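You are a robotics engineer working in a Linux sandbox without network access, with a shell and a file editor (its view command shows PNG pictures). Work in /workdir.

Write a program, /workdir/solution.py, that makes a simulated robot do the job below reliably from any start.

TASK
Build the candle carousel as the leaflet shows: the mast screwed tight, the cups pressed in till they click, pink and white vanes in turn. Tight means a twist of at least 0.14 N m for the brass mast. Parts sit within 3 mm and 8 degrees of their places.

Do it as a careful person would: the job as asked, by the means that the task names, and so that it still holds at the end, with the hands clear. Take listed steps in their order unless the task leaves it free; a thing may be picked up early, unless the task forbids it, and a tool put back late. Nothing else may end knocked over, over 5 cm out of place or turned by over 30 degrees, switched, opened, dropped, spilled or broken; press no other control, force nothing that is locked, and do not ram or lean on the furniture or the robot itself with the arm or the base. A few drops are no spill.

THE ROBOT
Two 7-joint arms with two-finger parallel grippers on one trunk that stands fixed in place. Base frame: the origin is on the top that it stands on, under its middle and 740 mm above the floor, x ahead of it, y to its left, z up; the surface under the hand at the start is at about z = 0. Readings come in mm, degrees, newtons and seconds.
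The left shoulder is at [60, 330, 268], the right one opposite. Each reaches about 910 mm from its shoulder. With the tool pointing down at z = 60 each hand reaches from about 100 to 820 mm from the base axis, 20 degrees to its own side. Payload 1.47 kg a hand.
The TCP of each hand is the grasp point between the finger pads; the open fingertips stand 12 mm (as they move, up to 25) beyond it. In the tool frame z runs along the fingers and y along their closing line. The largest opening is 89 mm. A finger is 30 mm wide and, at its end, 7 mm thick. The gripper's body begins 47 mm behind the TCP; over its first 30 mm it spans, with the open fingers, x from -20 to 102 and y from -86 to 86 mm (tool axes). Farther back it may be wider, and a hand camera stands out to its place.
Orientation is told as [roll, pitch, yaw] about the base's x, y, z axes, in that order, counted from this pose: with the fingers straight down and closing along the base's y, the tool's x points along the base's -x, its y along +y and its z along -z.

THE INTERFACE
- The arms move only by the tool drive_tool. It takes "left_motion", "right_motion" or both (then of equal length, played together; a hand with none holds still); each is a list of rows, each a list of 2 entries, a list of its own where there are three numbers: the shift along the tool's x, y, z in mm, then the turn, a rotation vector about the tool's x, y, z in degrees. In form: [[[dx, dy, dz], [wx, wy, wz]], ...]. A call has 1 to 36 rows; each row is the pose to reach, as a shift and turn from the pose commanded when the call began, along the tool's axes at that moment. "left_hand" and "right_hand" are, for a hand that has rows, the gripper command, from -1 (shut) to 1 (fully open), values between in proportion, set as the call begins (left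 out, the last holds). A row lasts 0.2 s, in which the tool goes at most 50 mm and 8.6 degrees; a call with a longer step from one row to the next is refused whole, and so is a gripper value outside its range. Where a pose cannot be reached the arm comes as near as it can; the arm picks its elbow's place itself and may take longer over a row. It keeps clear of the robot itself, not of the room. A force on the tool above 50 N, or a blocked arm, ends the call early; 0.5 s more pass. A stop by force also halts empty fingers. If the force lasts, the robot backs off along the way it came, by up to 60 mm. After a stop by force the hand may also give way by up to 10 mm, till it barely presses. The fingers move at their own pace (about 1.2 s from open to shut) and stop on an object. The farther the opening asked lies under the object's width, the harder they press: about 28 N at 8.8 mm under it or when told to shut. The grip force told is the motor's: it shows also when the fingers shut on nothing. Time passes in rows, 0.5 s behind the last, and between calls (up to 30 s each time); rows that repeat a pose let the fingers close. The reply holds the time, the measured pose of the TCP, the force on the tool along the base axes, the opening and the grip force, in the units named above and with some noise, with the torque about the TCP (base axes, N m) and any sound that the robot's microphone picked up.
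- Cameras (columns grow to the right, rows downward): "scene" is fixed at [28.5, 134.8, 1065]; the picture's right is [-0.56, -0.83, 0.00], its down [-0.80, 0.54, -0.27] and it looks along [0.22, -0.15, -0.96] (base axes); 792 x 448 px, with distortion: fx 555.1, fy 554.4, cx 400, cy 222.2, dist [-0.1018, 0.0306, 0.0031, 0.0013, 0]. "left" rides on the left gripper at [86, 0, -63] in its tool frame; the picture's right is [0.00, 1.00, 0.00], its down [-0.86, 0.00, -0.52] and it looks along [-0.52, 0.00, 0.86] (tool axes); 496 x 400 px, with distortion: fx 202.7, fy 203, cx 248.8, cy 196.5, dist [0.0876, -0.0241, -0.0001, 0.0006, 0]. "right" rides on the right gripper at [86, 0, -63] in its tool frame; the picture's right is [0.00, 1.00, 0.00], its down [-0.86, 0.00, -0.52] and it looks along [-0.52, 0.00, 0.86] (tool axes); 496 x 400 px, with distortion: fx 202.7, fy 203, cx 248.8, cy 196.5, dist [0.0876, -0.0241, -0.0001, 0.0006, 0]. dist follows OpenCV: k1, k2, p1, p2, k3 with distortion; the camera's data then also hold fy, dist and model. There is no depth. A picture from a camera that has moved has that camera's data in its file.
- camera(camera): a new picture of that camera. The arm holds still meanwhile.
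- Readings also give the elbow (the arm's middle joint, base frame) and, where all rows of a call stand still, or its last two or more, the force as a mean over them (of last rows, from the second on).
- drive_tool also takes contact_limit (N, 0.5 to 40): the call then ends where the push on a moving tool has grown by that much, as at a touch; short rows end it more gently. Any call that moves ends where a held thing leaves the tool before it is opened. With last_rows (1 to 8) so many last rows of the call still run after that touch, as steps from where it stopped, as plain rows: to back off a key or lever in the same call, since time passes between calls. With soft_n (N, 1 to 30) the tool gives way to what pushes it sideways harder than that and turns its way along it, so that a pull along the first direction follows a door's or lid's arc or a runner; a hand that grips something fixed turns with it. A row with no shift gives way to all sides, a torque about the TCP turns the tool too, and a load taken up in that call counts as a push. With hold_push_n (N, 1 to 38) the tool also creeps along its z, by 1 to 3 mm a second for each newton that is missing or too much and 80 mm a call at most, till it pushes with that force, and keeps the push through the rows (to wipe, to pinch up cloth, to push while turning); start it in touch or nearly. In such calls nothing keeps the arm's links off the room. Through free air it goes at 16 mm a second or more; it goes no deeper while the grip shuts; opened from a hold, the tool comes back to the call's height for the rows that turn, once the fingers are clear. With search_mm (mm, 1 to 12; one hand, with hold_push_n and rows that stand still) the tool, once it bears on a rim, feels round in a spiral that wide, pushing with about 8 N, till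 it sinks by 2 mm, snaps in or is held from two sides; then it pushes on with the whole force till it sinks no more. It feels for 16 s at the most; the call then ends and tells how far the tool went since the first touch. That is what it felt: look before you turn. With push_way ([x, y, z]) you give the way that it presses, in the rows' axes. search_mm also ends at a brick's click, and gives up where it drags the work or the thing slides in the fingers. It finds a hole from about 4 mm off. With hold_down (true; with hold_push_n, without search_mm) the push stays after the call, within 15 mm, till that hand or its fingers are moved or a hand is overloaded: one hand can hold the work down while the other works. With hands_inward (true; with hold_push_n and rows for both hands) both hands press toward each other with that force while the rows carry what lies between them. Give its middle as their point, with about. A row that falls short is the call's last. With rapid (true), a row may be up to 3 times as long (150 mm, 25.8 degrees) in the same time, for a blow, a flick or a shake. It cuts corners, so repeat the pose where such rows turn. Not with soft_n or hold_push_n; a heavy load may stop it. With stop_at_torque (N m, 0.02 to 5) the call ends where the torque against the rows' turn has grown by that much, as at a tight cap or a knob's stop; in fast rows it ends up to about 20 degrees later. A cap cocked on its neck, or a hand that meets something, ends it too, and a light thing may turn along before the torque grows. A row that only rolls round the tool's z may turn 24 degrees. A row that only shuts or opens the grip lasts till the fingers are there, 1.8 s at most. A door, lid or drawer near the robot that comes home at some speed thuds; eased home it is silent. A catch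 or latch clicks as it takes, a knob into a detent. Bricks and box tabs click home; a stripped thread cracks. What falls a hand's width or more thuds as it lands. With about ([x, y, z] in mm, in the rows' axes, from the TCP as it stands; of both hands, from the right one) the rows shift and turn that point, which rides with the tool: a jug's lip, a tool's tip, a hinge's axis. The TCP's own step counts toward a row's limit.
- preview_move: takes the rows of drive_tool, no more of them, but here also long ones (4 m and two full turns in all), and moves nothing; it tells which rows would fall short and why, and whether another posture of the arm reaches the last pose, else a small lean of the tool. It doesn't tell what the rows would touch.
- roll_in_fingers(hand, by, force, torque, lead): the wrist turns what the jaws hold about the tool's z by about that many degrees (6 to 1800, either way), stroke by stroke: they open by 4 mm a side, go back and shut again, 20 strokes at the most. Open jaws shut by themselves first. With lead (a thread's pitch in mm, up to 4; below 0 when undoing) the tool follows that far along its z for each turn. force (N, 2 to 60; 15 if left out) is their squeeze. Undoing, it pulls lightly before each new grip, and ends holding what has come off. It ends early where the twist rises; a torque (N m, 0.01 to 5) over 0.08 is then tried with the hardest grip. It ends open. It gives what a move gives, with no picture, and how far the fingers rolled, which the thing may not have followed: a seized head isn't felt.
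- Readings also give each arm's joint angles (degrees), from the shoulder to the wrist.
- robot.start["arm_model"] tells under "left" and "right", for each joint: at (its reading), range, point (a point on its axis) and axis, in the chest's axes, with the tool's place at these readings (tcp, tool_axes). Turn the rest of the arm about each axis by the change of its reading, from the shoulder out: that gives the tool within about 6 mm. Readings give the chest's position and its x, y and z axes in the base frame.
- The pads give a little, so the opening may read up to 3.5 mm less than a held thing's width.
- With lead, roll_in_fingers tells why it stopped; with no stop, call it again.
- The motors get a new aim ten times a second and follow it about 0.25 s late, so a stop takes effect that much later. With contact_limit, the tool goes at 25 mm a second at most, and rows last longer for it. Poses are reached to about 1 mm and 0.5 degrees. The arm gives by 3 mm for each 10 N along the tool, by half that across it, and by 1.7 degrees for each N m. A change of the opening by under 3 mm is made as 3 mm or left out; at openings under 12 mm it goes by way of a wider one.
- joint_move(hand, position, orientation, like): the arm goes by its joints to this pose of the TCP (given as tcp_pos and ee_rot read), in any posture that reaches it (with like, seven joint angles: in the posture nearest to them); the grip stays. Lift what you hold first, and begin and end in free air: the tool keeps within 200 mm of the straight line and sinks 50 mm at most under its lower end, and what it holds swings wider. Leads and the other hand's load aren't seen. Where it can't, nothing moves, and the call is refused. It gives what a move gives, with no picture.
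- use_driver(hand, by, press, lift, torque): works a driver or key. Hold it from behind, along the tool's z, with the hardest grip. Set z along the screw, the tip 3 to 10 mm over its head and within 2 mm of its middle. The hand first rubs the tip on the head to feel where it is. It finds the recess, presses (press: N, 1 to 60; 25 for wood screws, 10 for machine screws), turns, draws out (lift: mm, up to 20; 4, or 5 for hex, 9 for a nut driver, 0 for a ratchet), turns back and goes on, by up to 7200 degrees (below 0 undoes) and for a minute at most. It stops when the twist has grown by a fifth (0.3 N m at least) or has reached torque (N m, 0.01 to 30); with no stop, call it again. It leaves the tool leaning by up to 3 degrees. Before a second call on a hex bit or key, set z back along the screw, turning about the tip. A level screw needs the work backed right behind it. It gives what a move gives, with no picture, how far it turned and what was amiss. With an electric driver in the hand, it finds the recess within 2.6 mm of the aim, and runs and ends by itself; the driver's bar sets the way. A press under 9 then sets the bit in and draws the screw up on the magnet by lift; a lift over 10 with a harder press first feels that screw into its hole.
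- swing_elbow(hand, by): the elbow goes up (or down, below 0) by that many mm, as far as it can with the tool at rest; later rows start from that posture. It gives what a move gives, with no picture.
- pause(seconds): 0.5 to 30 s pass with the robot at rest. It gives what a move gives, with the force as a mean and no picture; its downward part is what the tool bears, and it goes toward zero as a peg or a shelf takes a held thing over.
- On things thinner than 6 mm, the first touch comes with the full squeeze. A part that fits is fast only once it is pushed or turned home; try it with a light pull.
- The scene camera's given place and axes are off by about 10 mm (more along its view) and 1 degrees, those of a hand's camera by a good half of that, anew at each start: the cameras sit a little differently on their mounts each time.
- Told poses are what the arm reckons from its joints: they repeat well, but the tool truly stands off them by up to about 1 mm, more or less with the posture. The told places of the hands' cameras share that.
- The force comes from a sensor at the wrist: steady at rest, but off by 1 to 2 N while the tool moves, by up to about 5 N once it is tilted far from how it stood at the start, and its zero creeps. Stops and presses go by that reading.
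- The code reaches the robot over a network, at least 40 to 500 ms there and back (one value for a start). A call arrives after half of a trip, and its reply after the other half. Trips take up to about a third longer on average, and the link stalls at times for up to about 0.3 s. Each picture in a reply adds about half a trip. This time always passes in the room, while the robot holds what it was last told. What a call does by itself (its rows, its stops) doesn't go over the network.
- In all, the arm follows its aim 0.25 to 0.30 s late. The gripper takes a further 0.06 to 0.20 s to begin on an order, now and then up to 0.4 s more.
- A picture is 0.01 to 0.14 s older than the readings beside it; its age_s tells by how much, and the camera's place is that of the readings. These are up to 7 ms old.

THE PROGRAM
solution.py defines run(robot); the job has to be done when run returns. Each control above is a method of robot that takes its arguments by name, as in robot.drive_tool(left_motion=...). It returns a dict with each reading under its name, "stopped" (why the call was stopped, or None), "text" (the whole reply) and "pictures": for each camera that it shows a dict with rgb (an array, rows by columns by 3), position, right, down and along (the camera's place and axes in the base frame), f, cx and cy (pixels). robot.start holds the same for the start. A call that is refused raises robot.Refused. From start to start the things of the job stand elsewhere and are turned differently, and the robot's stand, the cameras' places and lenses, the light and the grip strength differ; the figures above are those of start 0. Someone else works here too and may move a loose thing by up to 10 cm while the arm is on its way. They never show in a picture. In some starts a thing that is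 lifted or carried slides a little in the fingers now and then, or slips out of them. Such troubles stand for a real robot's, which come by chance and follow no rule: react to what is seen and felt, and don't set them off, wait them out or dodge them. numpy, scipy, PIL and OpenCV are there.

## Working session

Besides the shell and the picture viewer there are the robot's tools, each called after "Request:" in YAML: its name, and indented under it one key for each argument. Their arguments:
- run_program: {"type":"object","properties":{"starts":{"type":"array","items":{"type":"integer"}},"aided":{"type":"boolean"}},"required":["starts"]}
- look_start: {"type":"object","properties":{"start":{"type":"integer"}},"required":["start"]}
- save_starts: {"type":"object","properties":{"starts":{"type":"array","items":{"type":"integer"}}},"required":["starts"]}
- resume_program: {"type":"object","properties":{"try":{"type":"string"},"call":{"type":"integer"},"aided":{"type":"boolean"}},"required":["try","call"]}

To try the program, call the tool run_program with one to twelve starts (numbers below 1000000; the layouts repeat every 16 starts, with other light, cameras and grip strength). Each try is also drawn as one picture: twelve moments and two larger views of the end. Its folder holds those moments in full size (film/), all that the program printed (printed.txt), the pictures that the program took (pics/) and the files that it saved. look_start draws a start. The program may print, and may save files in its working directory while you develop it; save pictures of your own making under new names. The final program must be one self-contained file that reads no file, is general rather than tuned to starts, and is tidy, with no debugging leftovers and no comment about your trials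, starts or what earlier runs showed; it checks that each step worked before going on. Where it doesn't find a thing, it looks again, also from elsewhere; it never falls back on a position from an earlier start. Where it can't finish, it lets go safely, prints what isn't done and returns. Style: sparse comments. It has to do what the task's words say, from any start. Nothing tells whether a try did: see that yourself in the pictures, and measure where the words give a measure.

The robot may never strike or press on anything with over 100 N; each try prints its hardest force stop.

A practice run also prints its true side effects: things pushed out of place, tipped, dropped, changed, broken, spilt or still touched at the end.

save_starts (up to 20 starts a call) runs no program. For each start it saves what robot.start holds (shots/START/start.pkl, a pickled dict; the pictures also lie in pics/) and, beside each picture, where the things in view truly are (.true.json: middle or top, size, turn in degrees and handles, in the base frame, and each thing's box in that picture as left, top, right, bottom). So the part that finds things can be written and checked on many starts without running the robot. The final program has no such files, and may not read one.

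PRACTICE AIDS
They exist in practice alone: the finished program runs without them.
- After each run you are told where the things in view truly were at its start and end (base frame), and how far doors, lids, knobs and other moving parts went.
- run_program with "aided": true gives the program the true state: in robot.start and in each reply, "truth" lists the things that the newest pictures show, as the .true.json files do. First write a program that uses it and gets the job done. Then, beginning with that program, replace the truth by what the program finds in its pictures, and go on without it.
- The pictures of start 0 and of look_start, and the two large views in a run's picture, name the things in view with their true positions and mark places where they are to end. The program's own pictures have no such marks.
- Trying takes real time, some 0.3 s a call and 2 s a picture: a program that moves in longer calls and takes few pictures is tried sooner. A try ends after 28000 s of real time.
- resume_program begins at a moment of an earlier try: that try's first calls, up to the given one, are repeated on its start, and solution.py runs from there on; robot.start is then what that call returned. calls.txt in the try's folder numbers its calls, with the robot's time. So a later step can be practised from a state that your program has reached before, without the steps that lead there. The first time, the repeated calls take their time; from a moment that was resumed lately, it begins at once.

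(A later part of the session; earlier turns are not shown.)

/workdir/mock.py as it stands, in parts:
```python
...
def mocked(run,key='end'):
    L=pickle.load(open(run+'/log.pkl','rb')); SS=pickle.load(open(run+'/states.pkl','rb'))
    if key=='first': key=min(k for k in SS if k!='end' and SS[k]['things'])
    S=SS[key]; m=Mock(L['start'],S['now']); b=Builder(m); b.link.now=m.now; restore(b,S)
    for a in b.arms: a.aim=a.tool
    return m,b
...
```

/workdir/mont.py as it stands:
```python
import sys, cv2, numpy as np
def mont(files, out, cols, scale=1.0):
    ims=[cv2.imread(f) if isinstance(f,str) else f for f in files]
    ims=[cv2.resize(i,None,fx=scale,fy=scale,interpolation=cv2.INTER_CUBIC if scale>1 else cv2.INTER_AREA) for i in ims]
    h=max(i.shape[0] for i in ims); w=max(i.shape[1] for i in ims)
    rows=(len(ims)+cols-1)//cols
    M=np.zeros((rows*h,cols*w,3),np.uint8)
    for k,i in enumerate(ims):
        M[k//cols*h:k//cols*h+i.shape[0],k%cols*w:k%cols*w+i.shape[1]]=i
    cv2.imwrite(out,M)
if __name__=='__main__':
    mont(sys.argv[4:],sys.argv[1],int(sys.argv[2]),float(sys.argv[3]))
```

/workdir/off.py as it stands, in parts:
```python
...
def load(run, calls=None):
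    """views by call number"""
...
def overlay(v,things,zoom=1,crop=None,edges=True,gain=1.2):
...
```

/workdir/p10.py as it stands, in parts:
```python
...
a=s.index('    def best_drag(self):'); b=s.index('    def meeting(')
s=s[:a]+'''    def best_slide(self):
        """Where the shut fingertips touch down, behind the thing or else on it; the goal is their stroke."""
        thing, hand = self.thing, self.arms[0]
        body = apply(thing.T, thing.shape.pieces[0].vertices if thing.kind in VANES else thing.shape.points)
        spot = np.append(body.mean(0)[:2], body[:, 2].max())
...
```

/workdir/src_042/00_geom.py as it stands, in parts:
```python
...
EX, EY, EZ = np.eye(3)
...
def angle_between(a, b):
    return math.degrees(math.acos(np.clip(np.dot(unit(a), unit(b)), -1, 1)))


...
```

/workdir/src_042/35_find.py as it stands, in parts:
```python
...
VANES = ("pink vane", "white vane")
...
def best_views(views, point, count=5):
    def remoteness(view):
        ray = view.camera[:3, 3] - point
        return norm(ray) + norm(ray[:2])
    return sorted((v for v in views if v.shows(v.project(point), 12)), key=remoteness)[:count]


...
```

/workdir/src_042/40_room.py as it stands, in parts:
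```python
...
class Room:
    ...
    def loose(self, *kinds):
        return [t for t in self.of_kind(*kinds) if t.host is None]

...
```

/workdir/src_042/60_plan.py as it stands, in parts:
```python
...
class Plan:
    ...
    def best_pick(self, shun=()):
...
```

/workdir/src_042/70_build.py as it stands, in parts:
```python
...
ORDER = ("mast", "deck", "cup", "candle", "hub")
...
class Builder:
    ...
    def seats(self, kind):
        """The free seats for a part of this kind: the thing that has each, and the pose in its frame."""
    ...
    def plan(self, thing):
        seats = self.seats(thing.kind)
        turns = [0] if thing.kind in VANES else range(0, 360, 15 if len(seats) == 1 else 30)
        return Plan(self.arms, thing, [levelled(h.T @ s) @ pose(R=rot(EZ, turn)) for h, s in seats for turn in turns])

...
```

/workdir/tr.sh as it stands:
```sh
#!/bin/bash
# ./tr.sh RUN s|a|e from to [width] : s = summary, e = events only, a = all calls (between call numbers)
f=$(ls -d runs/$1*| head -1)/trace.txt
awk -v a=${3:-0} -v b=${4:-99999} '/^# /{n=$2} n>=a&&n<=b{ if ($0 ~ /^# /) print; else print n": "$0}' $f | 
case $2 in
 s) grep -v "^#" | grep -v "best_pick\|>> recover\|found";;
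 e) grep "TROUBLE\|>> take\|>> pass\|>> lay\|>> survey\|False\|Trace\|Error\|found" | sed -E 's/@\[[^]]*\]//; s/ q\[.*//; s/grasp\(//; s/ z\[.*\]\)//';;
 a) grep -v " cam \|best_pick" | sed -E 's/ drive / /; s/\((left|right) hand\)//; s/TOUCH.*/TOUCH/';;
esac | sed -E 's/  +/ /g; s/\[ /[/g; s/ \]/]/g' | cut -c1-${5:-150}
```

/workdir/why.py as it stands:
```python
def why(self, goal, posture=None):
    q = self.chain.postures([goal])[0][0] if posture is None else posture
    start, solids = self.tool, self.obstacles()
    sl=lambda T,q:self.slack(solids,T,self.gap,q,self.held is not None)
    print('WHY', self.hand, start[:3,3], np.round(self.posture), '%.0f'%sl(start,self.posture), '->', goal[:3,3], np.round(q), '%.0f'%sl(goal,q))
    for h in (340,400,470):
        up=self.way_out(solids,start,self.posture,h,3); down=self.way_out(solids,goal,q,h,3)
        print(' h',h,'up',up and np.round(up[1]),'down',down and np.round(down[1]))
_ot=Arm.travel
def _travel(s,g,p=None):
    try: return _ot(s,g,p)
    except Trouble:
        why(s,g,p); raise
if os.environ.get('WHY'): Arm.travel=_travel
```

```bash
cd /workdir; ./tr.sh 042_start11 s 990 1481 170 | grep -v "in_place\|track base" | head -90
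```

```text
999: track white vane@[495.6 -240.3 15.8] t65 y167 q0.90 True TRUE [0.4 -0.7 -0.8] t65 y167
999: >> slide white vane@[495.6 -240.3 15.8] t65 y167 q0.90 choice(-0.0 right tilt0 q[9 19 4 129 -2 33 -142])
1011: track white vane@[491.6 -274.5 16.1] t65 y156 q0.89 True TRUE [0.4 -0.5 -1.1] t65 y156
1015: track white vane@[491.9 -274.4 16.4] t65 y156 q0.88 True TRUE [0.1 -0.6 -1.4] t65 y156
1015: >> slide white vane@[491.9 -274.4 16.4] t65 y156 q0.88 choice(0.9 right tilt20 q[-8 25 1 118 20 51 39])
1031: track white vane@[486. -261. 16.1] t65 y-178 q0.88 True TRUE [1. 0. -1.1] t65 y-178
1035: track white vane@[486. -260.6 15.6] t64 y-178 q0.88 True TRUE [1. -0.4 -0.6] t65 y-178
1035: >> slide white vane@[486. -260.6 15.6] t64 y-178 q0.88 choice(-0.8 right tilt0 q[7 15 0 132 0 34 115])
1047: track white vane@[487. -243.7 16.1] t66 y-170 q0.84 True TRUE [1. -0.3 -1.1] t65 y-170
1047: ==== step at call 1047 mount a white vane cpu 207
1047: >> survey
1092: track hub@[329.2 -80.1 191.7] t2 y83 q0.95 True TRUE [-0.2 0.1 0.3] t2 y143
1096: track white vane@[487.4 -243.5 15.6] t65 y-170 q0.86 True TRUE [0.6 -0.5 -0.6] t65 y-170
1096: >> slide white vane@[487.4 -243.5 15.6] t65 y-170 q0.86 choice(-0.8 right tilt0 q[10 16 0 131 0 34 118])
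1111: track white vane@[488.9 -253.3 16.1] t65 y-162 q0.83 True TRUE [0.1 0.3 -1.1] t65 y-162
1115: track white vane@[488.8 -253.2 16.] t65 y-162 q0.83 True TRUE [0.2 0.2 -1.] t65 y-162
1115: >> slide white vane@[488.8 -253.2 16.] t65 y-162 q0.83 choice(-0.8 right tilt0 q[11 15 0 131 0 34 -121])
1130: track white vane@[488.9 -253. 16.2] t65 y-162 q0.86 True TRUE [0.1 0. -1.2] t65 y-162
1134: track white vane@[489.2 -253.5 15.4] t64 y-162 q0.86 True TRUE [-0.2 0.5 -0.4] t65 y-162
1134: >> slide white vane@[489.2 -253.5 15.4] t64 y-162 q0.86 choice(-0.8 right tilt0 q[11 16 0 131 0 34 -121])
1146: track white vane@[489.1 -253.1 16.1] t64 y-163 q0.86 True TRUE [-0.1 -0.9 -1.1] t65 y-164
1146: ==== step at call 1146 mount a white vane cpu 262
1146: >> survey
1188: track hub@[329.4 -79.9 191.7] t3 y83 q1.06 True TRUE [-0.4 -0.1 0.3] t2 y143
1192: track white vane@[489.3 -253.4 15.9] t65 y-164 q0.87 True TRUE [-0.3 -0.6 -0.9] t65 y-164
1192: >> slide white vane@[489.3 -253.4 15.9] t65 y-164 q0.87 choice(-0.8 right tilt0 q[11 16 0 131 0 34 -121])
1204: track white vane@[489.1 -253.6 15.8] t64 y-163 q0.85 True TRUE [-0.1 -0.4 -0.8] t65 y-164
1208: track white vane@[489.1 -253.7 15.7] t64 y-164 q0.87 True TRUE [-0.1 -0.3 -0.7] t65 y-164
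1208: >> slide white vane@[489.1 -253.7 15.7] t64 y-164 q0.87 choice(-0.8 right tilt0 q[11 15 0 131 0 34 -121])
1220: track white vane@[489.1 -253.6 16.6] t64 y-164 q0.86 True TRUE [-0.1 -0.4 -1.6] t65 y-164
1224: track white vane@[489.3 -253.9 15.8] t65 y-163 q0.85 True TRUE [-0.3 -0.1 -0.8] t65 y-164
1224: >> slide white vane@[489.3 -253.9 15.8] t65 y-163 q0.85 choice(-0.8 right tilt0 q[11 15 0 131 0 34 -121])
1236: track white vane@[489. -253.5 16.6] t65 y-164 q0.87 True TRUE [-0. -0.5 -1.6] t65 y-165
1236: ==== step at call 1236 mount a white vane cpu 315
1236: >> survey
1281: track hub@[328.9 -80. 191.7] t2 y84 q0.89 True TRUE [0.1 0. 0.3] t2 y143
1285: track white vane@[489. -253.7 16.1] t65 y-165 q0.88 True TRUE [-0. -0.3 -1.1] t65 y-165
1285: >> slide white vane@[489. -253.7 16.1] t65 y-165 q0.88 choice(2.6 right tilt0 q[9 6 0 147 0 27 69])
1299: track white vane@[490.7 -254. 16.2] t65 y-164 q0.84 True TRUE [0.3 0. -1.2] t65 y-165
1303: track white vane@[490.8 -254.3 16.2] t66 y-164 q0.84 True TRUE [0.2 0.3 -1.2] t65 y-165
1303: >> slide white vane@[490.8 -254.3 16.2] t66 y-164 q0.84 choice(-0.8 right tilt0 q[10 16 0 129 0 34 46])
1315: track white vane@[489.6 -252.3 14.] t63 y-162 q0.57 True TRUE [1.4 -0.7 1.] t65 y-167
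1319: track white vane@[491.1 -253.5 15.9] t65 y-167 q0.85 True TRUE [-0.1 0.5 -0.9] t65 y-167
1319: >> slide white vane@[491.1 -253.5 15.9] t65 y-167 q0.85 choice(1.5 right tilt20 q[-3 22 2 126 31 40 57])
1331: track white vane@[492.8 -225.8 16.4] t66 y-154 q0.81 True TRUE [0.2 0.8 -1.4] t66 y-154
1331: ==== step at call 1331 mount a white vane cpu 370
1331: >> survey
1376: track hub@[329.2 -80.1 191.7] t2 y83 q0.95 True TRUE [-0.2 0.1 0.3] t2 y143
1382: track white vane@[493. -224.9 16.7] t65 y-155 q0.86 True TRUE [0. -0.1 -1.7] t66 y-154
1382: >> slide white vane@[493. -224.9 16.7] t65 y-155 q0.86 choice(-0.8 right tilt0 q[15 17 0 128 0 35 -117])
1394: track white vane@[497.2 -251.3 19.2] t90 y-144 q0.54 True TRUE [0.8 1.3 3.8] t90 y-146
1398: track white vane@[498.1 -249.1 23.7] t89 y-147 q0.79 True TRUE [-0.1 -0.9 -0.7] t90 y-146
1398: >> take white vane@[498.1 -249.1 23.7] t89 y-147 q0.79 choice(12.6 left grasp(w2 z[-1. 0.3 0.2] y[-0. -0.5 0.9]) tilt44 q[72 68 -10 49 -39 66 145]) 
1408: track white vane@[498.2 -249.2 23.7] t89 y-148 q0.82 True TRUE [-0.2 -0.8 -0.7] t90 y-146
1416: grip [0.1 -0.5 -0.1] [-0. -0.2 0.] chg 0.6/0.0 q0.65 TRUE [-0.6 -0.5 -0.9] t89 y-145
1416: >> pass_over left grasp(w12 z[-0. -0. -1.] y[0. 1. 0.])
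1423: grip [-0.9 -0.5 2.5] [-0. -0.2 0.] chg 2.8/0.0 q0.74 TRUE [-1.3 -1.6 -2.3] t59 y139
1439: grip [-0.4 -0. -0.4] [0. 1.5 0.2] chg 0.8/1.3 q0.00 TRUE [0.4 0.6 -0.1] t59 y139
1443: >> put right choice(2.5 right tilt1 q[38 -19 0 134 2 65 -106])
1450: grip [-0.4 0.1 -0.7] [0. 1.5 0.2] chg 0.3/0.0 q0.44 TRUE [0.3 0.1 -0.8] t1 y-38
1450: track hub@[328.6 -79.4 191.7] t3 y83 q0.97 True TRUE [0.4 -0.6 0.3] t2 y143
1452: grip [-0.4 -0. -0.7] [0. 1.5 0.2] chg 0.1/0.0 q0.56 TRUE [-0.2 -0.5 -0.2] t1 y-38
1452: track hub@[328.7 -79.4 191.7] t3 y82 q0.93 True TRUE [0.3 -0.6 0.3] t2 y143
1460: sink white vane aim [0. 0.] at [2.2 0.6 -2.3] IN cam [-1. 0.]
1469: track hub@[330.5 -80.3 191.7] t2 y85 q0.70 True TRUE [0.5 0.3 0.3] t2 y143
1469: ==== step at call 1469 look the carousel over cpu 414
1469: >> review
1477: track hub@[330.5 -80.4 191.7] t2 y81 q0.39 True TRUE [0.5 0.4 0.3] t2 y143
```

```bash
cd /workdir; cat t45.py t60.py t61.py; ./tr.sh 042_start11 a 999 1047 170 | grep -v "track\|in_place" | head -60
```

```text
exec(open('mock.py').read().split("if __name__")[0])
# why no pick: run key x,y,z
np.set_printoptions(precision=0)
r,key=sys.argv[1],sys.argv[2]; c=np.array(eval(sys.argv[3]),float)
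m,b=mocked(glob.glob('runs/'+r+'*')[0],int(key) if key.isdigit() else key); L=b.room.loose(*ROUND,*VANES)
if not L: print('none loose'); sys.exit()
t=min(L,key=lambda t:norm(t.centre-c)); print(describe(t))
P=b.plan(t)
for arm in b.arms:
    solids=arm.scenery(); others=arm.scenery([t]); rows=[]
    for g in grasps(t.kind):
        T=t.T@g.T; tilt=angle_between(T[:3,2],-EZ)
        if tilt<66:
            g=g.narrowed(); pts,need=arm.cloud(round(g.opening)); W=np.concatenate([apply(backed(T,d),pts) for d in (0,14,32,60)]); N=np.tile(need,4)
            s=[((clearance([u],W,20)-N).min(),getattr(u,'kind','robot')) for u in solids if norm(u.centre-t.centre)<300]+[((arm.room.clearance([],W,20)-N).min(),'clutter/table')]
            up=arm.least_slack(others, [shifted(T, h * EZ) for h in (0, 20, 45, 70)], g.width)
            rows.append((round(float(min(min(s)[0],up)),1),min(s)[1] if min(s)[0]<=up+.5 else 'lift',g.width,round(tilt)))
    picks=P.picks(arm,P.grasps)
    print(arm.hand,sorted(rows,reverse=True)[:7],'picks',len(picks),[(round(p.cost),arm.can_leave(backed(p.tool,60),p.posture),P.onward(arm,p.grasp)[0]) for p in picks[:5]])
exec(open('off.py').read())
run=sys.argv[1]; c=np.array(eval(sys.argv[2]),float); lo,hi=int(sys.argv[3]),int(sys.argv[4])
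SS,V=load(run,range(lo,hi)); vs=best_views(list(V.values()),c,6); ims=[]
for v in vs:
    ims.append(overlay(v,[],4,(c,55))); print(v.call,v.camera[:3,3].round())
while len(ims)%3: ims.append(ims[0]*0)
cv2.imwrite('v/a.png',np.vstack([np.hstack(ims[i:i+3]) for i in range(0,len(ims),3)]))
exec(open('mock.py').read().split("if __name__")[0])
for item in sys.argv[1].split(','):
    r,key=item.split(':'); m,b=mocked(glob.glob('runs/'+r+'*')[0],int(key) if key.isdigit() else key)
    for t in b.room.loose(*VANES):
        t0=time.time(); c=b.plan(t).best_slide(); print(item,describe(t),c and describe(c),c and (c.goal, apply(c.tool,[0,0,finger_tip(0)])),'%.0fs'%(time.time()-t0))
        if c:
            T=t.T; t.T=shifted(T,c.goal*.7); p=b.plan(t).best_pick(); print('   then',p and describe(p)); t.T=T
999: >> slide white vane@[495.6 -240.3 15.8] t65 y167 q0.90 choice(-0.0 right tilt0 q[9 19 4 129 -2 33 -142])
# 1000 R 2 right_h=-1.0 t1817 [491.6 -233.7 111.4] [0 0 -60] F [-0.2 -0.4 -0.1] g 0.0
# 1001 R 7 t1819 [518.4 -226.6 92.] [0 0 -24] F [-0.3 -0.3 0.1] g 0.0
# 1002 R 11 contact=4 t1822 [517.7 -227.4 42.2] [0 0 -24] F [-0.2 -0.3 0.1] g 0.0
# 1003 R 11 contact=2 t1824 [518.1 -227.7 36.3] [0 0 -24] F [-0.3 -0.4 0.4] g 0.0 stopped in row 7 : TOUCH
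# 1004 R 29 hold_pu=2 contact=8 t1830 [510. -268.5 36.3] [0 0 -24] F [-0.3 -0.1 1.1] g 0.0
# 1005 R 4 t1832 [510.3 -268.2 42.2] [0 0 -24] F [-0.2 -0.4 0.] g 0.0
# 1006 R 7 t1834 [510.2 -268.6 91.9] [0 0 -24] F [-0.2 -0.4 -0.1] g 0.0
# 1007 R 2 right_h=1.0 t1836 [510.2 -268.6 91.6] [0 0 -24] F [-0.2 -0.4 -0.1] g 88.8
# 1008 R 2 t1838 [485.6 -256.6 111.8] [0 0 -30] F [-0.2 -0.5 0.] g 88.8
# 1010 R 10 t1841 [492.1 -252.7 111.6] [0 0 -90] F [-0.3 -0.4 0.1] g 88.8
# 1012 R 2 t1848 [491.7 -267. 111.5] [0 0 -90] F [-0.1 -0.3 0.] g 88.8
# 1014 R 10 t1851 [498.3 -270.4 112.4] [0 0 -150] F [-0.2 -0.4 -0.1] g 88.8
1015: >> slide white vane@[491.9 -274.4 16.4] t65 y156 q0.88 choice(0.9 right tilt20 q[-8 25 1 118 20 51 39])
# 1016 R 2 right_h=-1.0 t1859 [498.2 -270.4 112.4] [0 0 -150] F [-0.1 -0.4 -0.1] g 0.0
# 1017 R 2 t1860 [497.9 -270. 140.4] [0 0 -150] F [-0.1 -0.4 -0.2] g 0.0
# 1018 R 15 t1864 [532.7 -349.3 139.6] [0 -20 120] F [0.4 0.1 0.] g 0.0
# 1019 R 3 t1865 [532.9 -348.6 82.6] [0 -20 120] F [0.1 -0.3 0.] g 0.0
# 1020 R 11 contact=4 t1868 [524.3 -334.3 35.5] [0 -20 120] F [0.2 -0.2 0.3] g 0.0
# 1021 R 11 contact=2 t1870 [524.2 -334.3 27.6] [0 -20 120] F [0. -0.4 0.5] g 0.0 stopped in row 8 : TOUCH
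# 1022 R 29 hold_pu=2 contact=8 t1877 [532.3 -289.3 28.] [0 -20 120] F [-0.6 -1.7 3.1] g 0.0
# 1023 R 4 t1878 [532.1 -289.3 33.3] [0 -20 120] F [0.2 -0.2 -0.1] g 0.0
# 1024 R 7 t1880 [541.7 -304.2 81.] [0 -20 120] F [0.1 -0.1 0.1] g 0.0
# 1025 R 2 right_h=1.0 t1883 [541.6 -304. 80.7] [0 -20 120] F [0.1 0. 0.1] g 88.8
# 1026 R 3 t1884 [541. -304. 139.5] [0 -20 120] F [0.1 -0.3 0.] g 88.8
# 1027 R 7 t1886 [502.1 -254.9 140.1] [0 0 150] F [-0.3 -0.5 0.1] g 88.8
# 1028 R 2 t1888 [502.7 -255.4 111.9] [0 0 150] F [-0.1 -0.4 0.] g 88.8
# 1030 R 10 t1891 [496. -259.5 111.9] [0 0 90] F [-0.3 -0.2 0.] g 88.8
# 1032 R 2 t1902 [486.6 -268.5 112.2] [0 0 90] F [-0.2 -0.1 -0.1] g 88.8
# 1034 R 10 t1905 [492.9 -264.7 112.] [0 0 150] F [-0.1 -0.5 0.1] g 88.8
1035: >> slide white vane@[486. -260.6 15.6] t64 y-178 q0.88 choice(-0.8 right tilt0 q[7 15 0 132 0 34 115])
# 1036 R 2 right_h=-1.0 t1917 [492.9 -264.8 111.9] [0 0 150] F [0. -0.4 0.1] g 0.0
# 1037 R 13 t1920 [513. -271.9 104.8] [0 0 72] F [0. -0.2 0.2] g 0.0
# 1038 R 11 contact=4 t1923 [512.2 -272.3 54.5] [0 0 72] F [-0.2 -0.3 0.2] g 0.0
# 1039 R 11 contact=2 t1925 [513. -272.4 47.4] [0 0 72] F [-0.1 -0.4 0.3] g 0.0 stopped in row 7 : TOUCH
# 1040 R 29 hold_pu=2 contact=8 t1932 [517.8 -243.3 44.] [0 0 72] F [0.2 -1.8 2.9] g 0.0
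# 1041 R 4 t1933 [518. -243.1 49.2] [0 0 72] F [-0.2 -0.5 0.1] g 0.0
# 1042 R 7 t1935 [517.9 -243. 100.2] [0 0 72] F [-0.2 -0.3 -0.1] g 0.0
# 1043 R 2 right_h=1.0 t1938 [517.9 -242.9 100.] [0 0 72] F [-0.2 -0.3 0.1] g 88.8
# 1044 R 3 t1939 [484.9 -252.1 111.8] [0 0 60] F [-0.1 -0.8 0.2] g 88.8
# 1046 R 10 t1942 [492.6 -252.1 111.] [0 0 120] F [-0.1 -0.4 0.1] g 88.8
1047: !! TROUBLE in step no pink vane is found where it can be taken
1047: >> recover
1047: ==== step at call 1047 mount a white vane cpu 207
1047: >> survey
```

```bash
cd /workdir; python t60.py 042_start11 490,-250,15 990 1050 | tail -3
```

```text
1009 [ 408. -210.  178.]
1047 [ 536. -332.  177.]
1045 [ 438. -330.  177.]
```

View /workdir/v/a.png

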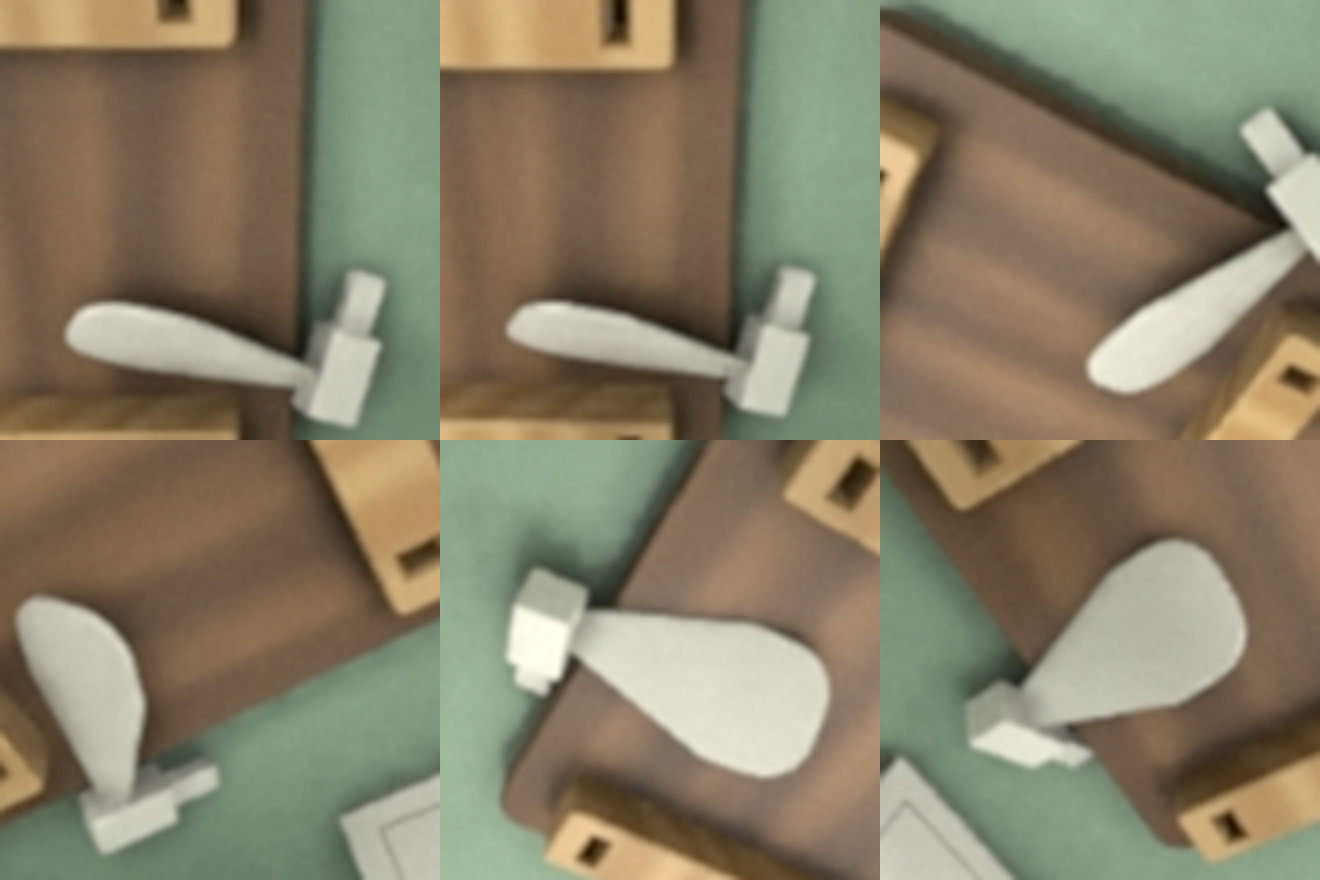

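```bash
cd /workdir; python - <<'E'
import pickle
S=pickle.load(open('runs/042_start11/states.pkl','rb')); print(list(S)[-22:])
E
python t45.py 042_start11 first 490,-250,15; python t45.py 042_start11 1047 490,-250,15; cat src/40_room.py
```

```text
[773, 790, 820, 840, 866, 888, 915, 941, 963, 988, 1047, 1092, 1146, 1188, 1236, 1281, 1331, 1376, 1416, 1443, 1469, 'end']
white vane@[ 495. -240.   16.] t65 y167 q0.86
left [(-2.9, 'vane tray', 2, 57), (-3.3, 'vane tray', 2, 56), (-3.3, 'vane tray', 2, 54), (-3.4, 'vane tray', 2, 57), (-3.5, 'vane tray', 2, 57), (-3.5, 'vane tray', 2, 56), (-3.5, 'vane tray', 2, 54)] picks 0 []
right [(-2.9, 'vane tray', 2, 57), (-3.3, 'vane tray', 2, 56), (-3.3, 'vane tray', 2, 54), (-3.4, 'vane tray', 2, 57), (-3.5, 'vane tray', 2, 57), (-3.5, 'vane tray', 2, 56), (-3.5, 'vane tray', 2, 54)] picks 0 []
white vane@[ 487. -244.   16.] t66 y-170 q0.84
left [(-2.0, 'vane tray', 2, 61), (-4.2, 'vane tray', 2, 56), (-4.9, 'vane tray', 2, 61), (-5.2, 'vane tray', 2, 56), (-5.4, 'pink vane', 2, 56), (-5.4, 'pink vane', 2, 56), (-5.7, 'vane tray', 2, 61)] picks 0 []
right [(-2.0, 'vane tray', 2, 61), (-4.2, 'vane tray', 2, 56), (-4.9, 'vane tray', 2, 61), (-5.2, 'vane tray', 2, 56), (-5.4, 'pink vane', 2, 56), (-5.4, 'pink vane', 2, 56), (-5.7, 'vane tray', 2, 61)] picks 0 []


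# ---------------------------------------------------------------- the room

def cell_of(pts):
    return np.clip(np.round((pts[:, :2] - GRID[0, 0, :2]) / CELL).astype(int), 0, np.array(GRID.shape[:2]) - 1)


def clearance(solids, pts, reach):
    out = np.full(len(pts), reach, float)
    low, high = pts.min(0) - reach, pts.max(0) + reach
    for solid in solids:
        centre, radius = solid.centre, solid.shape.radius
        if (centre > low - radius).all() and (centre < high + radius).all():
            near = np.flatnonzero(((pts - centre) ** 2).sum(1) < (radius + reach) ** 2)
            if len(near):
                out[near] = np.minimum(out[near], solid.distance(pts[near], reach))
    return out


class Room:
    """The things that are known, and a height map of all else on the table."""

    SPREADS = np.array([0, 4, 8, 12, 20, 32, 48, 64, 88], np.float32)

    def __init__(self):
        self.things, self.stale = [], True
        self.trunk = [Solid(Shape([turned([(38, 0), (38, 900)], sides=12), turned([(62, 0), (62, 20)], sides=12)]), pose())]
        self.tops = np.zeros(GRID.shape[:2] + self.SPREADS.shape, np.float32)
        self.mat = np.zeros(GRID.shape[:2], bool)

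    def of_kind(self, *kinds):
        return [t for t in self.things if t.kind in kinds]

    def loose(self, *kinds):
        return [t for t in self.of_kind(*kinds) if t.host is None]

    def carried_by(self, host):
        return [u for t in self.things if t.host is host for u in [t] + self.carried_by(t)]

    def move(self, thing, T):
        change = T @ inv(thing.T)
        for t in [thing] + self.carried_by(thing):
            t.T = change @ t.T

    def clearance(self, solids, pts, reach):
        above = np.minimum(pts[:, 2:] - self.tops[tuple(cell_of(pts).T)], self.SPREADS).max(1)
        return np.minimum(above, clearance(solids, pts, reach))

    def map_clutter(self, views, posts):
        """Space is free where some view looks through it onto the mat, the base or a tray."""
        def votes(masks, pts):
            pixels = [v.project(pts) for v in views]
            return sum(v.shows(uv) * sample(mask, uv).astype(int) for v, mask, uv in zip(views, masks, pixels))

        free = [cv2.morphologyEx((v.score("mat") > 110).astype(np.uint8), cv2.MORPH_OPEN, np.ones((3, 3))) for v in views]
        mat = cv2.morphologyEx((votes(free, GRID) > 1).astype(np.uint8), cv2.MORPH_OPEN, disc(16))
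        self.mat = mat > 0
        if mat.any():
            cv2.fillConvexPoly(mat, cv2.convexHull(cv2.findNonZero(mat)), 1)
        for view, mask in zip(views, free):
            for thing in self.of_kind(*FLAT):
                mask |= cv2.dilate(view.draw(thing.shape.pieces, thing.T), np.ones((7, 7)))
        solid = (votes(free, GRID) == 0) & (np.maximum.accumulate(cv2.erode(mat, disc(8)), 0) > 0) & (GRID[..., 0] > 20)
        for post in posts:
            solid &= np.linalg.norm((GRID - post)[..., :2], axis=2) > 85
        known = np.zeros(solid.shape, np.uint8)
        for thing in self.of_kind(*ROUND, *VANES):
            cv2.fillConvexPoly(known, cv2.convexHull(cell_of(apply(thing.T, thing.shape.points))[:, ::-1].astype(np.int32)), 1)
        solid = cv2.morphologyEx(solid.astype(np.uint8) & (1 - cv2.dilate(known, disc(9))), cv2.MORPH_OPEN, disc(5)) > 0
        # What no view can rule out is taken to rise steeply away from the robot.
        depth = np.cumsum(solid, 0)
        limit = np.minimum(45 + 1.6 * CELL * (depth - np.maximum.accumulate(depth * ~solid, 0)), 260)
        heights = np.zeros(solid.shape, np.float32)
        for z in np.concatenate([np.arange(0, 60, 6), np.arange(60, 260, 14)]):
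            cells = np.argwhere(solid & (limit > z))
            if len(cells):
                i, j = np.resize(cells, (len(cells) // 1000 + 1, 1000, 2)).transpose(2, 0, 1)
                hidden = votes(free, GRID[i, j] + z * EZ) == 0
                heights[i[hidden], j[hidden]] = z + (6 if z < 60 else 14)
        if self.mat.any():  # a wall may stand at the mat's far edge
            heights[GRID[..., 0] > GRID[self.mat][:, 0].max() - 50] = 1000
        self.tops = np.stack([cv2.dilate(heights, disc(r)) for r in self.SPREADS], -1)
```

```bash
cd /workdir; cat src/20_shapes.py
```

```text
# ---------------------------------------------------------------- shapes

class Piece:
    """A convex solid of one colour."""

    def __init__(self, vertices, colour=None):
        self.vertices, self.colour = np.asarray(vertices, float), colour
        self.hull = ConvexHull(self.vertices)
        self.planes = np.unique(self.hull.equations.round(4), axis=0)
        self.low, self.high = self.vertices.min(0), self.vertices.max(0)

    def distance(self, pts):
        return (pts @ self.planes[:, :3].T + self.planes[:, 3]).max(1)

    def surface(self, spacing):
        pts = []
        for a, b, c in self.vertices[self.hull.simplices]:
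            n = int(max(norm(a - b), norm(b - c), norm(c - a)) / spacing * 1.5) + 1
            u, v = np.nonzero(np.add.outer(np.arange(n + 1), np.arange(n + 1)) <= n)
            pts.append(a + np.outer(u / n, b - a) + np.outer(v / n, c - a))
        pts = np.concatenate([self.vertices] + pts)
        return pts[np.unique(np.floor(pts / spacing), axis=0, return_index=True)[1]]


class Shape:
    """Convex pieces, and flat dark marks (holes, slots) on faces that look along +z."""

    def __init__(self, pieces, marks=(), period=360, spacing=4.0):
        self.pieces, self.marks, self.period, self.spacing = pieces, marks, period, spacing
        corners = np.concatenate([p.vertices for p in pieces])
        self.low, self.high = corners.min(0), corners.max(0)
        self.centre = (self.low + self.high) / 2
        self.radius = np.linalg.norm(corners - self.centre, axis=1).max()
        self.flat = min(self.high[:2] - self.low[:2]) > 150
        self.colours = sorted({p.colour for p in pieces if p.colour})

    def points(self):
        return np.concatenate([p.surface(self.spacing) for p in self.pieces])

    def probes(self):
        """A few evenly spread points of each colour."""
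        found = {}
        for colour in self.colours:
            pts = np.concatenate([p.surface(self.radius / 14) for p in self.pieces if p.colour == colour])
            picked, gaps = [], np.linalg.norm(pts - self.centre, axis=1)
            for _ in range(48 // len(self.colours)):
                picked.append(pts[gaps.argmax()])
                gaps = np.minimum(gaps, np.linalg.norm(pts - picked[-1], axis=1))
            found[colour] = np.array(picked)
        return found

    def distance(self, pts, reach=20.0):
        out = np.full(len(pts), reach, float)
        for p in self.pieces:
            near = np.flatnonzero(((pts > p.low - reach) & (pts < p.high + reach)).all(1))
            out[near] = np.minimum(out[near], p.distance(pts[near]))
        return out


class Solid:
    """A shape at a pose."""

    def __init__(self, shape, T):
        self.shape, self.T = shape, T

    @property
    def centre(self):
        return apply(self.T, self.shape.centre)

    def distance(self, pts, reach=20.0):
        return self.shape.distance(apply(inv(self.T), pts), reach)


def box(x, y, z, colour=None):
    return Piece(list(itertools.product(x, y, z)), colour)


def ring(r, z, at=(0, 0), sides=24):
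    a = np.arange(sides) * 2 * math.pi / sides
    return np.column_stack([at[0] + r * np.cos(a), at[1] + r * np.sin(a), np.full(sides, float(z))])


def turned(profile, colour=None, at=(0, 0), sides=24):
    return Piece(np.concatenate([ring(r, z, at, sides) for r, z in profile]), colour)


@functools.lru_cache(maxsize=None)
def ball(radius):
    return Shape([turned([(radius * math.cos(a), radius * math.sin(a)) for a in (-1.3, -0.65, 0, 0.65, 1.3)], sides=10)])


def slab(length, width, height, corner, colour):
    outline = [(sx * (length / 2 - corner + corner * math.cos(a)), sy * (width / 2 - corner + corner * math.sin(a)))
               for sx in (-1, 1) for sy in (-1, 1) for a in (0, 0.52, 1.05, 1.57)]
    return Piece([(x, y, z) for x, y in outline for z in (0, height)], colour)


TRAY_TOP, RAIL_TOP, BASE_TOP, HOLE_RADIUS, BOSS_TOP, MAST_TOP = 12.0, 28.0, 22.0, 58.0, 30.0, 160.0
CUP_STEM, CUP_FLOOR, CUP_TOP = 9.0, 12.5, 26.0
HUB_BORE, HUB_FACE, SLOT_RADIUS, PEG_LENGTH = 24.0, 42.0, 30.0, 14.0
BLADE = pose([0, 0, 14.0], rot(EX, 30))
BLADE_EDGE = [(6, 3.8), (44, 16.0), (51, 15.9), (57, 15.2), (62, 12.4), (65.7, 6.0)]


def vane(colour):
    """Origin under the block, the peg toward -z and the blade toward +x."""
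    blade = apply(BLADE, [(u, s * v, w) for u, v in BLADE_EDGE for s in (-1, 1) for w in (-1, 1)])
    block, peg = ([(s * x, t * y, z) for x, y, z in sections for s in (-1, 1) for t in (-1, 1)] for sections in (
        ((5, 5, 0), (6, 6, 1.1), (6, 6, 22)), ((3.2, 1.5, -PEG_LENGTH), (4, 1.95, 0.8 - PEG_LENGTH), (4, 1.95, 0))))
    return Shape([Piece(part, colour) for part in (block, peg, blade)], spacing=3)


def pads():
    """The fully open fingers as the hand's own camera sees them."""
    faces = [(14.1, 44.4, 10.2), (15, 47.8, 12.3), (15, 52.3, 12.3)]
    corners = [(s * u, y, z) for x, y, tip in faces for u, z in ((x, -40), (x, tip - 2), (x - 2, tip)) for s in (-1, 1)]
    return Shape([Piece(np.array(corners) * [1, s, 1], "black") for s in (-1, 1)])


SLOT = np.array([(SLOT_RADIUS + x, y, HUB_FACE) for x, y in ((-4.8, -2.8), (4.8, -2.8), (4.8, 2.8), (-4.8, 2.8))])
SHAPES = {
    "base": Shape([turned([(79.5, 2), (79.5, 20.3), (78, BASE_TOP)], "wood", sides=72), turned([(3, BASE_TOP), (3, 33)], sides=8)],
                  [ring(5.35, BASE_TOP, HOLE_RADIUS * heading(a)) for a in (0, 90, 180, 270)], 90, 12),
    "mast": Shape([turned([(12, 0), (12, BOSS_TOP)], "brass"), turned([(4, BOSS_TOP), (4, 128)], "brass", sides=16),
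                   turned([(3.5, 128), (3, MAST_TOP - 4), (0.5, MAST_TOP)], sides=12)], period=0),
    "deck": Shape([turned([(28.7, 0), (28.7, 12)], "green", sides=48)]
                  + [turned([(7.2, 25), (6.1, 29), (3.2, 32.3)], "red", 19.1 * heading(a), 16) for a in (0, 120, 240)],
                  [ring(4.35, 12)], 120),
    "cup": Shape([turned([(4.7, 0), (4.7, 10.5)], "brass", sides=16),
                  turned([(8, 10.5), (14.6, 11.5), (14.6, 12.5)], "brass", sides=32),
                  turned([(9.7, 12.5), (9.7, CUP_TOP)], "gilt")], [ring(7.95, CUP_TOP)], 0, 3),
    "candle": Shape([turned([(6.5, 0), (6.5, 65), (2, 73)], "red"), turned([(1, 73), (1, 81)], sides=4)], period=0),
    "hub": Shape([turned([(39.8, 25.5), (39.8, HUB_FACE)], "wood", sides=60), turned([(8, 0), (8, 25.5)]),
                  turned([(8, HUB_FACE), (8, 61), (6.5, 65), (3, 67.5)], "wood")],
                 [SLOT @ rot(EZ, a).T for a in range(0, 360, 60)], 60, 5),
    "pink vane": vane("pink"),
    "white vane": vane("white"),
    "held white vane": vane("pale"),
    "candle tray": Shape([slab(255.4, 183, TRAY_TOP, 8, "walnut")], period=180, spacing=20),
    "vane tray": Shape([slab(271.3, 211.4, TRAY_TOP, 8, "walnut"), turned([(14, 12), (14, 30)], "wood", (-85.5, -3.3), 12)]
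                       + [box((-13.7, 122), (y - 8.5, y + 8.5), (TRAY_TOP, RAIL_TOP), "wood") for y in (90.3, -16.4)], spacing=20),
    "pads": pads(),
}


def finger_swing(gap):
    return math.asin((gap / 2 - 8.9) / 55)


def finger_tip(gap):
    """How far the fingertips stand beyond the TCP."""
    return 55 * math.cos(finger_swing(gap)) - 30


@functools.lru_cache(maxsize=None)
def fingers(gap):
    inner, tip, swing = gap / 2, finger_tip(gap), finger_swing(gap)
    bulge = [(35 + r * math.sin(swing + a), -91 + r * math.cos(swing + a)) for r, a in ((61, 0.25), (55, 0.52), (28, 0.9))]
    pieces, links = [], []
    for s in (-1, 1):
        pieces += [box((-15.3, 15.3), (s * inner, s * (inner + 7.7)), (tip - 41, tip)),
                   box((-8.5, 8.5), (s * (inner + 7.7), s * (inner + 14)), (tip - 41, tip - 8))]
        root = [(inner + 1, tip - 41), (inner + 15, tip - 39), (12, -76), (35, -85)]
        links += [Piece([(x, s * y, z) for y, z in root for x in (-15, 15)]),
                  Piece([(x, s * y, z) for y, z in root[1:] + bulge for x in (-7, 7)])]
    return Shape(pieces, spacing=3.5), Shape(links, spacing=9)


def hand_body(camera):
    """Palm, wrist and camera in the tool frame; camera is that camera's pose there."""
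    sections = ((22, 50, -46), (31, 52, -80), (38, 47, -145))
    palm = [(a * x * u, b * y * v, z) for x, y, z in sections for u, v in ((1, 0.5), (0.7, 1)) for a in (-1, 1) for b in (-1, 1)]
    eye = apply(camera, list(itertools.product((-15, 15), (-15, 15), (-32, 2))))
    strut = [p + d for p in (apply(camera, [0, 0, -18]), np.array([34.0, 0, -119])) for d in itertools.product((-6, 6), repeat=3)]
    return Shape([Piece(palm), turned([(39, -145), (39, -200)], sides=12), box((-57, -28), (-17, 17), (-116, -78)),
                  box((-11, 11), (-56, 56), (-173, -150)), Piece(eye), Piece(strut)], spacing=9)
```

```bash
cd /workdir; cat mock.py; ls -d runs/0[34]* | tr '\n' ' '; cat e1.py
```

```text
exec(open('off.py').read())
CFG={}
exec(open('devrun.py').read())
class Fake:
    def behind(self,*a): return self
class Mock:
    class Refused(Exception): pass
    def __init__(s,start,now):
        s.start=start; s.now={**start,**now}; s.ch={h:Chain(start,h) for h in HANDS}; s.width=24; s.t=0; s.swings=0
    def put(s,h,T,q):
        n=dict(s.now); n[h+'_tcp_pos']=T[:3,3].tolist(); n[h+'_ee_rot']=Rotation.from_matrix(T[:3,:3]@DOWN).as_euler('xyz',degrees=True).tolist(); n[h+'_joint angles']=list(q); n['stopped']=None; n['text']='snap stopped'; s.now=n
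    def drive_tool(s,**k):
        h='left' if 'left_motion' in k else 'right'; A=tcp_of(s.now,h); q=np.array(s.now[h+'_joint angles'])
        rows=k[h+'_motion']; assert len(rows)<=36
        if 'stop_at_torque' in k: s.put(h,A,q); s.now['stopped']='torque grew'; return s.now
        if 'contact_limit' in k and k['contact_limit']==3 and rows[-1][0][2]>0 and 0: pass
        P=[A@nudge(np.concatenate(r)) for r in rows]
        for a,b in zip([A]+P,P): d,w=apart(a,b); assert d<=50 and w<=8.6,(d,w)
        Q=s.ch[h].follow(q,[T for a,b in zip([A]+P,P) for T in line(a,b,14,5)])
        if Q is None: print('MOCK cannot follow',h,q.round(),P[-1][:3,3]); s.put(h,A,q); return s.now
        s.put(h,P[-1],Q[-1]); s.t+=len(rows)*.2+1
        if h+'_hand' in k: s.now[h+'_finger_gap']=s.width if k[h+'_hand']==-1 else (k[h+'_hand']+1)*44.4
        return s.now
    def joint_move(s,hand,position,orientation,like):
        s.swings+=1; s.put(hand,pose(position,Rotation.from_euler('xyz',orientation,degrees=True).as_matrix()@DOWN),like); return s.now
    def roll_in_fingers(s,**k): return {**s.now,'fingers rolled':1400,'stopped':'rose'}
    def swing_elbow(s,**k): print('MOCK elbow'); return s.now
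def mocked(run,key='end'):
    L=pickle.load(open(run+'/log.pkl','rb')); SS=pickle.load(open(run+'/states.pkl','rb'))
    if key=='first': key=min(k for k in SS if k!='end' and SS[k]['things'])
    S=SS[key]; m=Mock(L['start'],S['now']); b=Builder(m); b.link.now=m.now; restore(b,S)
    for a in b.arms: a.aim=a.tool
    return m,b
exec(open('why.py').read())
if __name__=='__main__' and len(sys.argv)>1:
    runs=[glob.glob('runs/'+r+'*')[0] for r in sys.argv[1].split(',')]
    MB=[mocked(r,'first') for r in runs]
    Arm.look=lambda s:Fake(); Builder.track=lambda *a:True; Builder.study_grip=lambda *a:None; Builder.follow=lambda *a:None; Builder.sighting=lambda *a:1; Builder.refit=lambda s,t,v:t
    misfit=lambda *a:0; fit=lambda *a,**k:None
    oc=Builder.close
    def close(s,arm,thing,g): s.link.robot.width=g.width; oc(s,arm,thing,g); s.link.robot.width=24
    Builder.close=close
    out=[]
    ot=Builder.take
    def take(s,t,p,v): out.append('%s:%s%g/t%.0f/c%.0f'%(t.kind[:3],p.arm.hand[0].upper(),p.grasp.width,angle_between(p.tool[:3,2],-EZ),p.cost)); ot(s,t,p,v)
    Builder.take=take
    op=Builder.pass_over
    def po(s,g,p,sec): out[-1]+='>%g'%sec.width; return op(s,g,p,sec)
    Builder.pass_over=po
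    opu=Builder.put
    def pu(s,a,c):
        if a.held.kind in VANES: out[-1]+='(%s)'%('hub' if a.grip[0,0]<0 else 'out')
        opu(s,a,c)
    Builder.put=pu
    for r,(m,b) in zip(runs,MB):
        out.clear(); t0=time.time()
        try:
            while b.steps_left(): b.steps_left()[0][1]()
        except Trouble as e:
            out.append('TROUBLE %s [%s]'%(e,'>'.join(f.name for f in traceback.extract_tb(e.__traceback__)[1:])))
        print(r[5:],'%.0fs sw%d'%(time.time()-t0,m.swings),' '.join(out),flush=True)
runs/030_start0 runs/031_start0 runs/032_start10 runs/032_start11 runs/032_start12 runs/032_start13 runs/032_start14 runs/032_start15 runs/032_start9 runs/033_start0 runs/033_start1 runs/034_start0 runs/035_start0 runs/036_start0 runs/037_start2 runs/037_start4 runs/037_start6 runs/037_start7 runs/038_start2 runs/039_start0 runs/039_start1 runs/039_start2 runs/039_start3 runs/039_start5 runs/039_start6 runs/040_start0 runs/041_start2 runs/042_start10 runs/042_start11 runs/042_start8 runs/042_start9 b.rise(); b.survey()
vanes=sorted(b.room.loose(*VANES),key=lambda t:-t.centre[0]-t.centre[1])
for t in [vanes[0],vanes[0]]+vanes[1:]:
    try:
        c=b.plan(t).best_drag()
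        spy.note('RESULT',describe(t),c and describe(c),c and c.goal)
        if not c: continue
        b.confirm(t,b.close_views(c.arm,t)); c=b.plan(t).best_drag()
        if not c: continue
        T=t.T; b.drag(t,c); spy.note('RESULT moved',t.centre-apply(T,t.shape.centre),apply(t.T,[0,0,11])-apply(T,[0,0,11]),c.goal,describe(t), describe(b.plan(t).best_pick() or 0))
    except Trouble as e:
        spy.note('RESULT trouble',e); b.recover(False)
```

```bash
cd /workdir; cat > t65.py <<'E'
exec(open('mock.py').read().split("if __name__")[0])
np.set_printoptions(precision=0)
RUNS='039_start0 039_start1 039_start2 039_start3 037_start4 039_start5 039_start6 037_start7 042_start8 042_start9 042_start10 042_start11 032_start12 032_start13 032_start14 032_start15'.split()
def built(b):
    """Mounts everything but the vanes."""
    for kind in ORDER:
        for t in b.room.loose(kind):
            h,s=b.seats(kind)[0]; t.T,t.host,t.seat=h.T@s,h,s
if __name__=='__main__':
  for r in RUNS[int(sys.argv[1])::2]:
    m,b=mocked('runs/'+r,'first'); built(b); V=b.room.loose(*VANES); rest=[t for t in b.room.things if t not in V]; out=[]
    for t in V:
        b.room.things=rest+[t]; p=b.plan(t).best_pick()
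        out.append('%s t%.0f NONE'%(t.centre,angle_between(t.T[:3,2],EZ)) if not p else '%g/%.0f%s'%(p.grasp.width,p.cost,'' if p.cost<25 else str(t.centre)))
    print(r,len(V),' | '.join(out),flush=True)
E
(python t65.py 0 > v/o0.txt 2>&1 &  python t65.py 1 > v/o1.txt 2>&1; wait); cat v/o0.txt v/o1.txt
```

```text
039_start0 6 12/19 | 12/1 | 2/9 | 12/12 | 12/15 | 2/12
039_start2 6 2/22 | [520. 334.   9.] t74 NONE | 2/10 | 12/9 | 12/8 | 2/16
037_start4 6 2/11 | 12/8 | 2/13 | [482. -72.   9.] t73 NONE | 12/12 | 12/8
039_start6 6 12/10 | 12/12 | 2/9 | 12/12 | 12/19 | 12/13
042_start8 6 2/9 | 2/9 | 12/9 | 12/12 | 2/11 | 2/9
042_start10 6 2/13 | 12/12 | 12/12 | 2/9 | 12/10 | 2/9
032_start12 6 2/9 | 2/9 | 2/11 | 12/12 | 12/9 | 2/9
032_start14 5 12/12 | 2/9 | 12/11 | 12/9 | 12/21
039_start1 6 12/7 | 2/12 | 2/9 | 12/13 | 2/11 | 12/12
039_start3 6 12/12 | 2/9 | 2/11 | 12/12 | 2/15 | 2/9
039_start5 6 12/12 | 12/1 | 2/12 | 12/12 | 12/16 | 2/13
037_start7 6 12/12 | 2/11 | 12/12 | 12/20 | 2/13 | 2/9
042_start9 6 12/12 | 2/12 | 2/9 | 12/12 | 2/15 | 12/9
042_start11 6 12/14 | 12/1 | 2/12 | 12/12 | 2/13 | [ 495. -240.   16.] t65 NONE
032_start13 6 12/16 | 12/12 | 2/10 | 2/11 | 2/9 | 2/9
032_start15 5 12/11 | [ 462. -183.   14.] t31 NONE | 2/15 | 2/10 | 2/9
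```

```bash
cd /workdir; cat > t66.py <<'E'
exec(open('off.py').read())
ims=[]
for run,c in (('039_start2',(520,334,9)),('037_start4',(482,-72,9)),('032_start15',(462,-183,14))):
    c=np.array(c,float); SS,V=load(run,range(0,50)); vs=best_views(list(V.values()),c,3)
    row=[overlay(v,[],3,(c,70)) for v in vs]
    while len(row)<3: row.append(row[0]*0)
    ims.append(np.hstack(row))
cv2.imwrite('v/a.png',np.vstack(ims))
E
python t66.py; cat src/00_geom.py | grep -n "^def \|^[A-Z]"
```

```text
16:HANDS = ("left", "right")
17:DOWN = np.diag([-1.0, 1.0, -1.0])
18:EX, EY, EZ = np.eye(3)
23:def unit(v):
28:def norm(v):
32:def rot(axis, degrees):
36:def rotvec(R):
40:def pose(p=(0, 0, 0), R=None):
48:def apply(T, pts):
52:def nudge(x):
57:def shifted(T, d):
61:def backed(T, distance):
65:def raised(T, height):
69:def levelled(T):
73:def apart(A, B):
77:def blend(A, B, s):
82:def line(A, B, step, turn):
88:def frame(z, y):
94:def turn_onto(a, b):
102:def angle_between(a, b):
106:def heading(degrees):
110:def bearing(v):
114:def wrap(a, period=360.0):
118:def tool_down(yaw, pitch=0.0):
123:def tcp_of(reading, hand):
```

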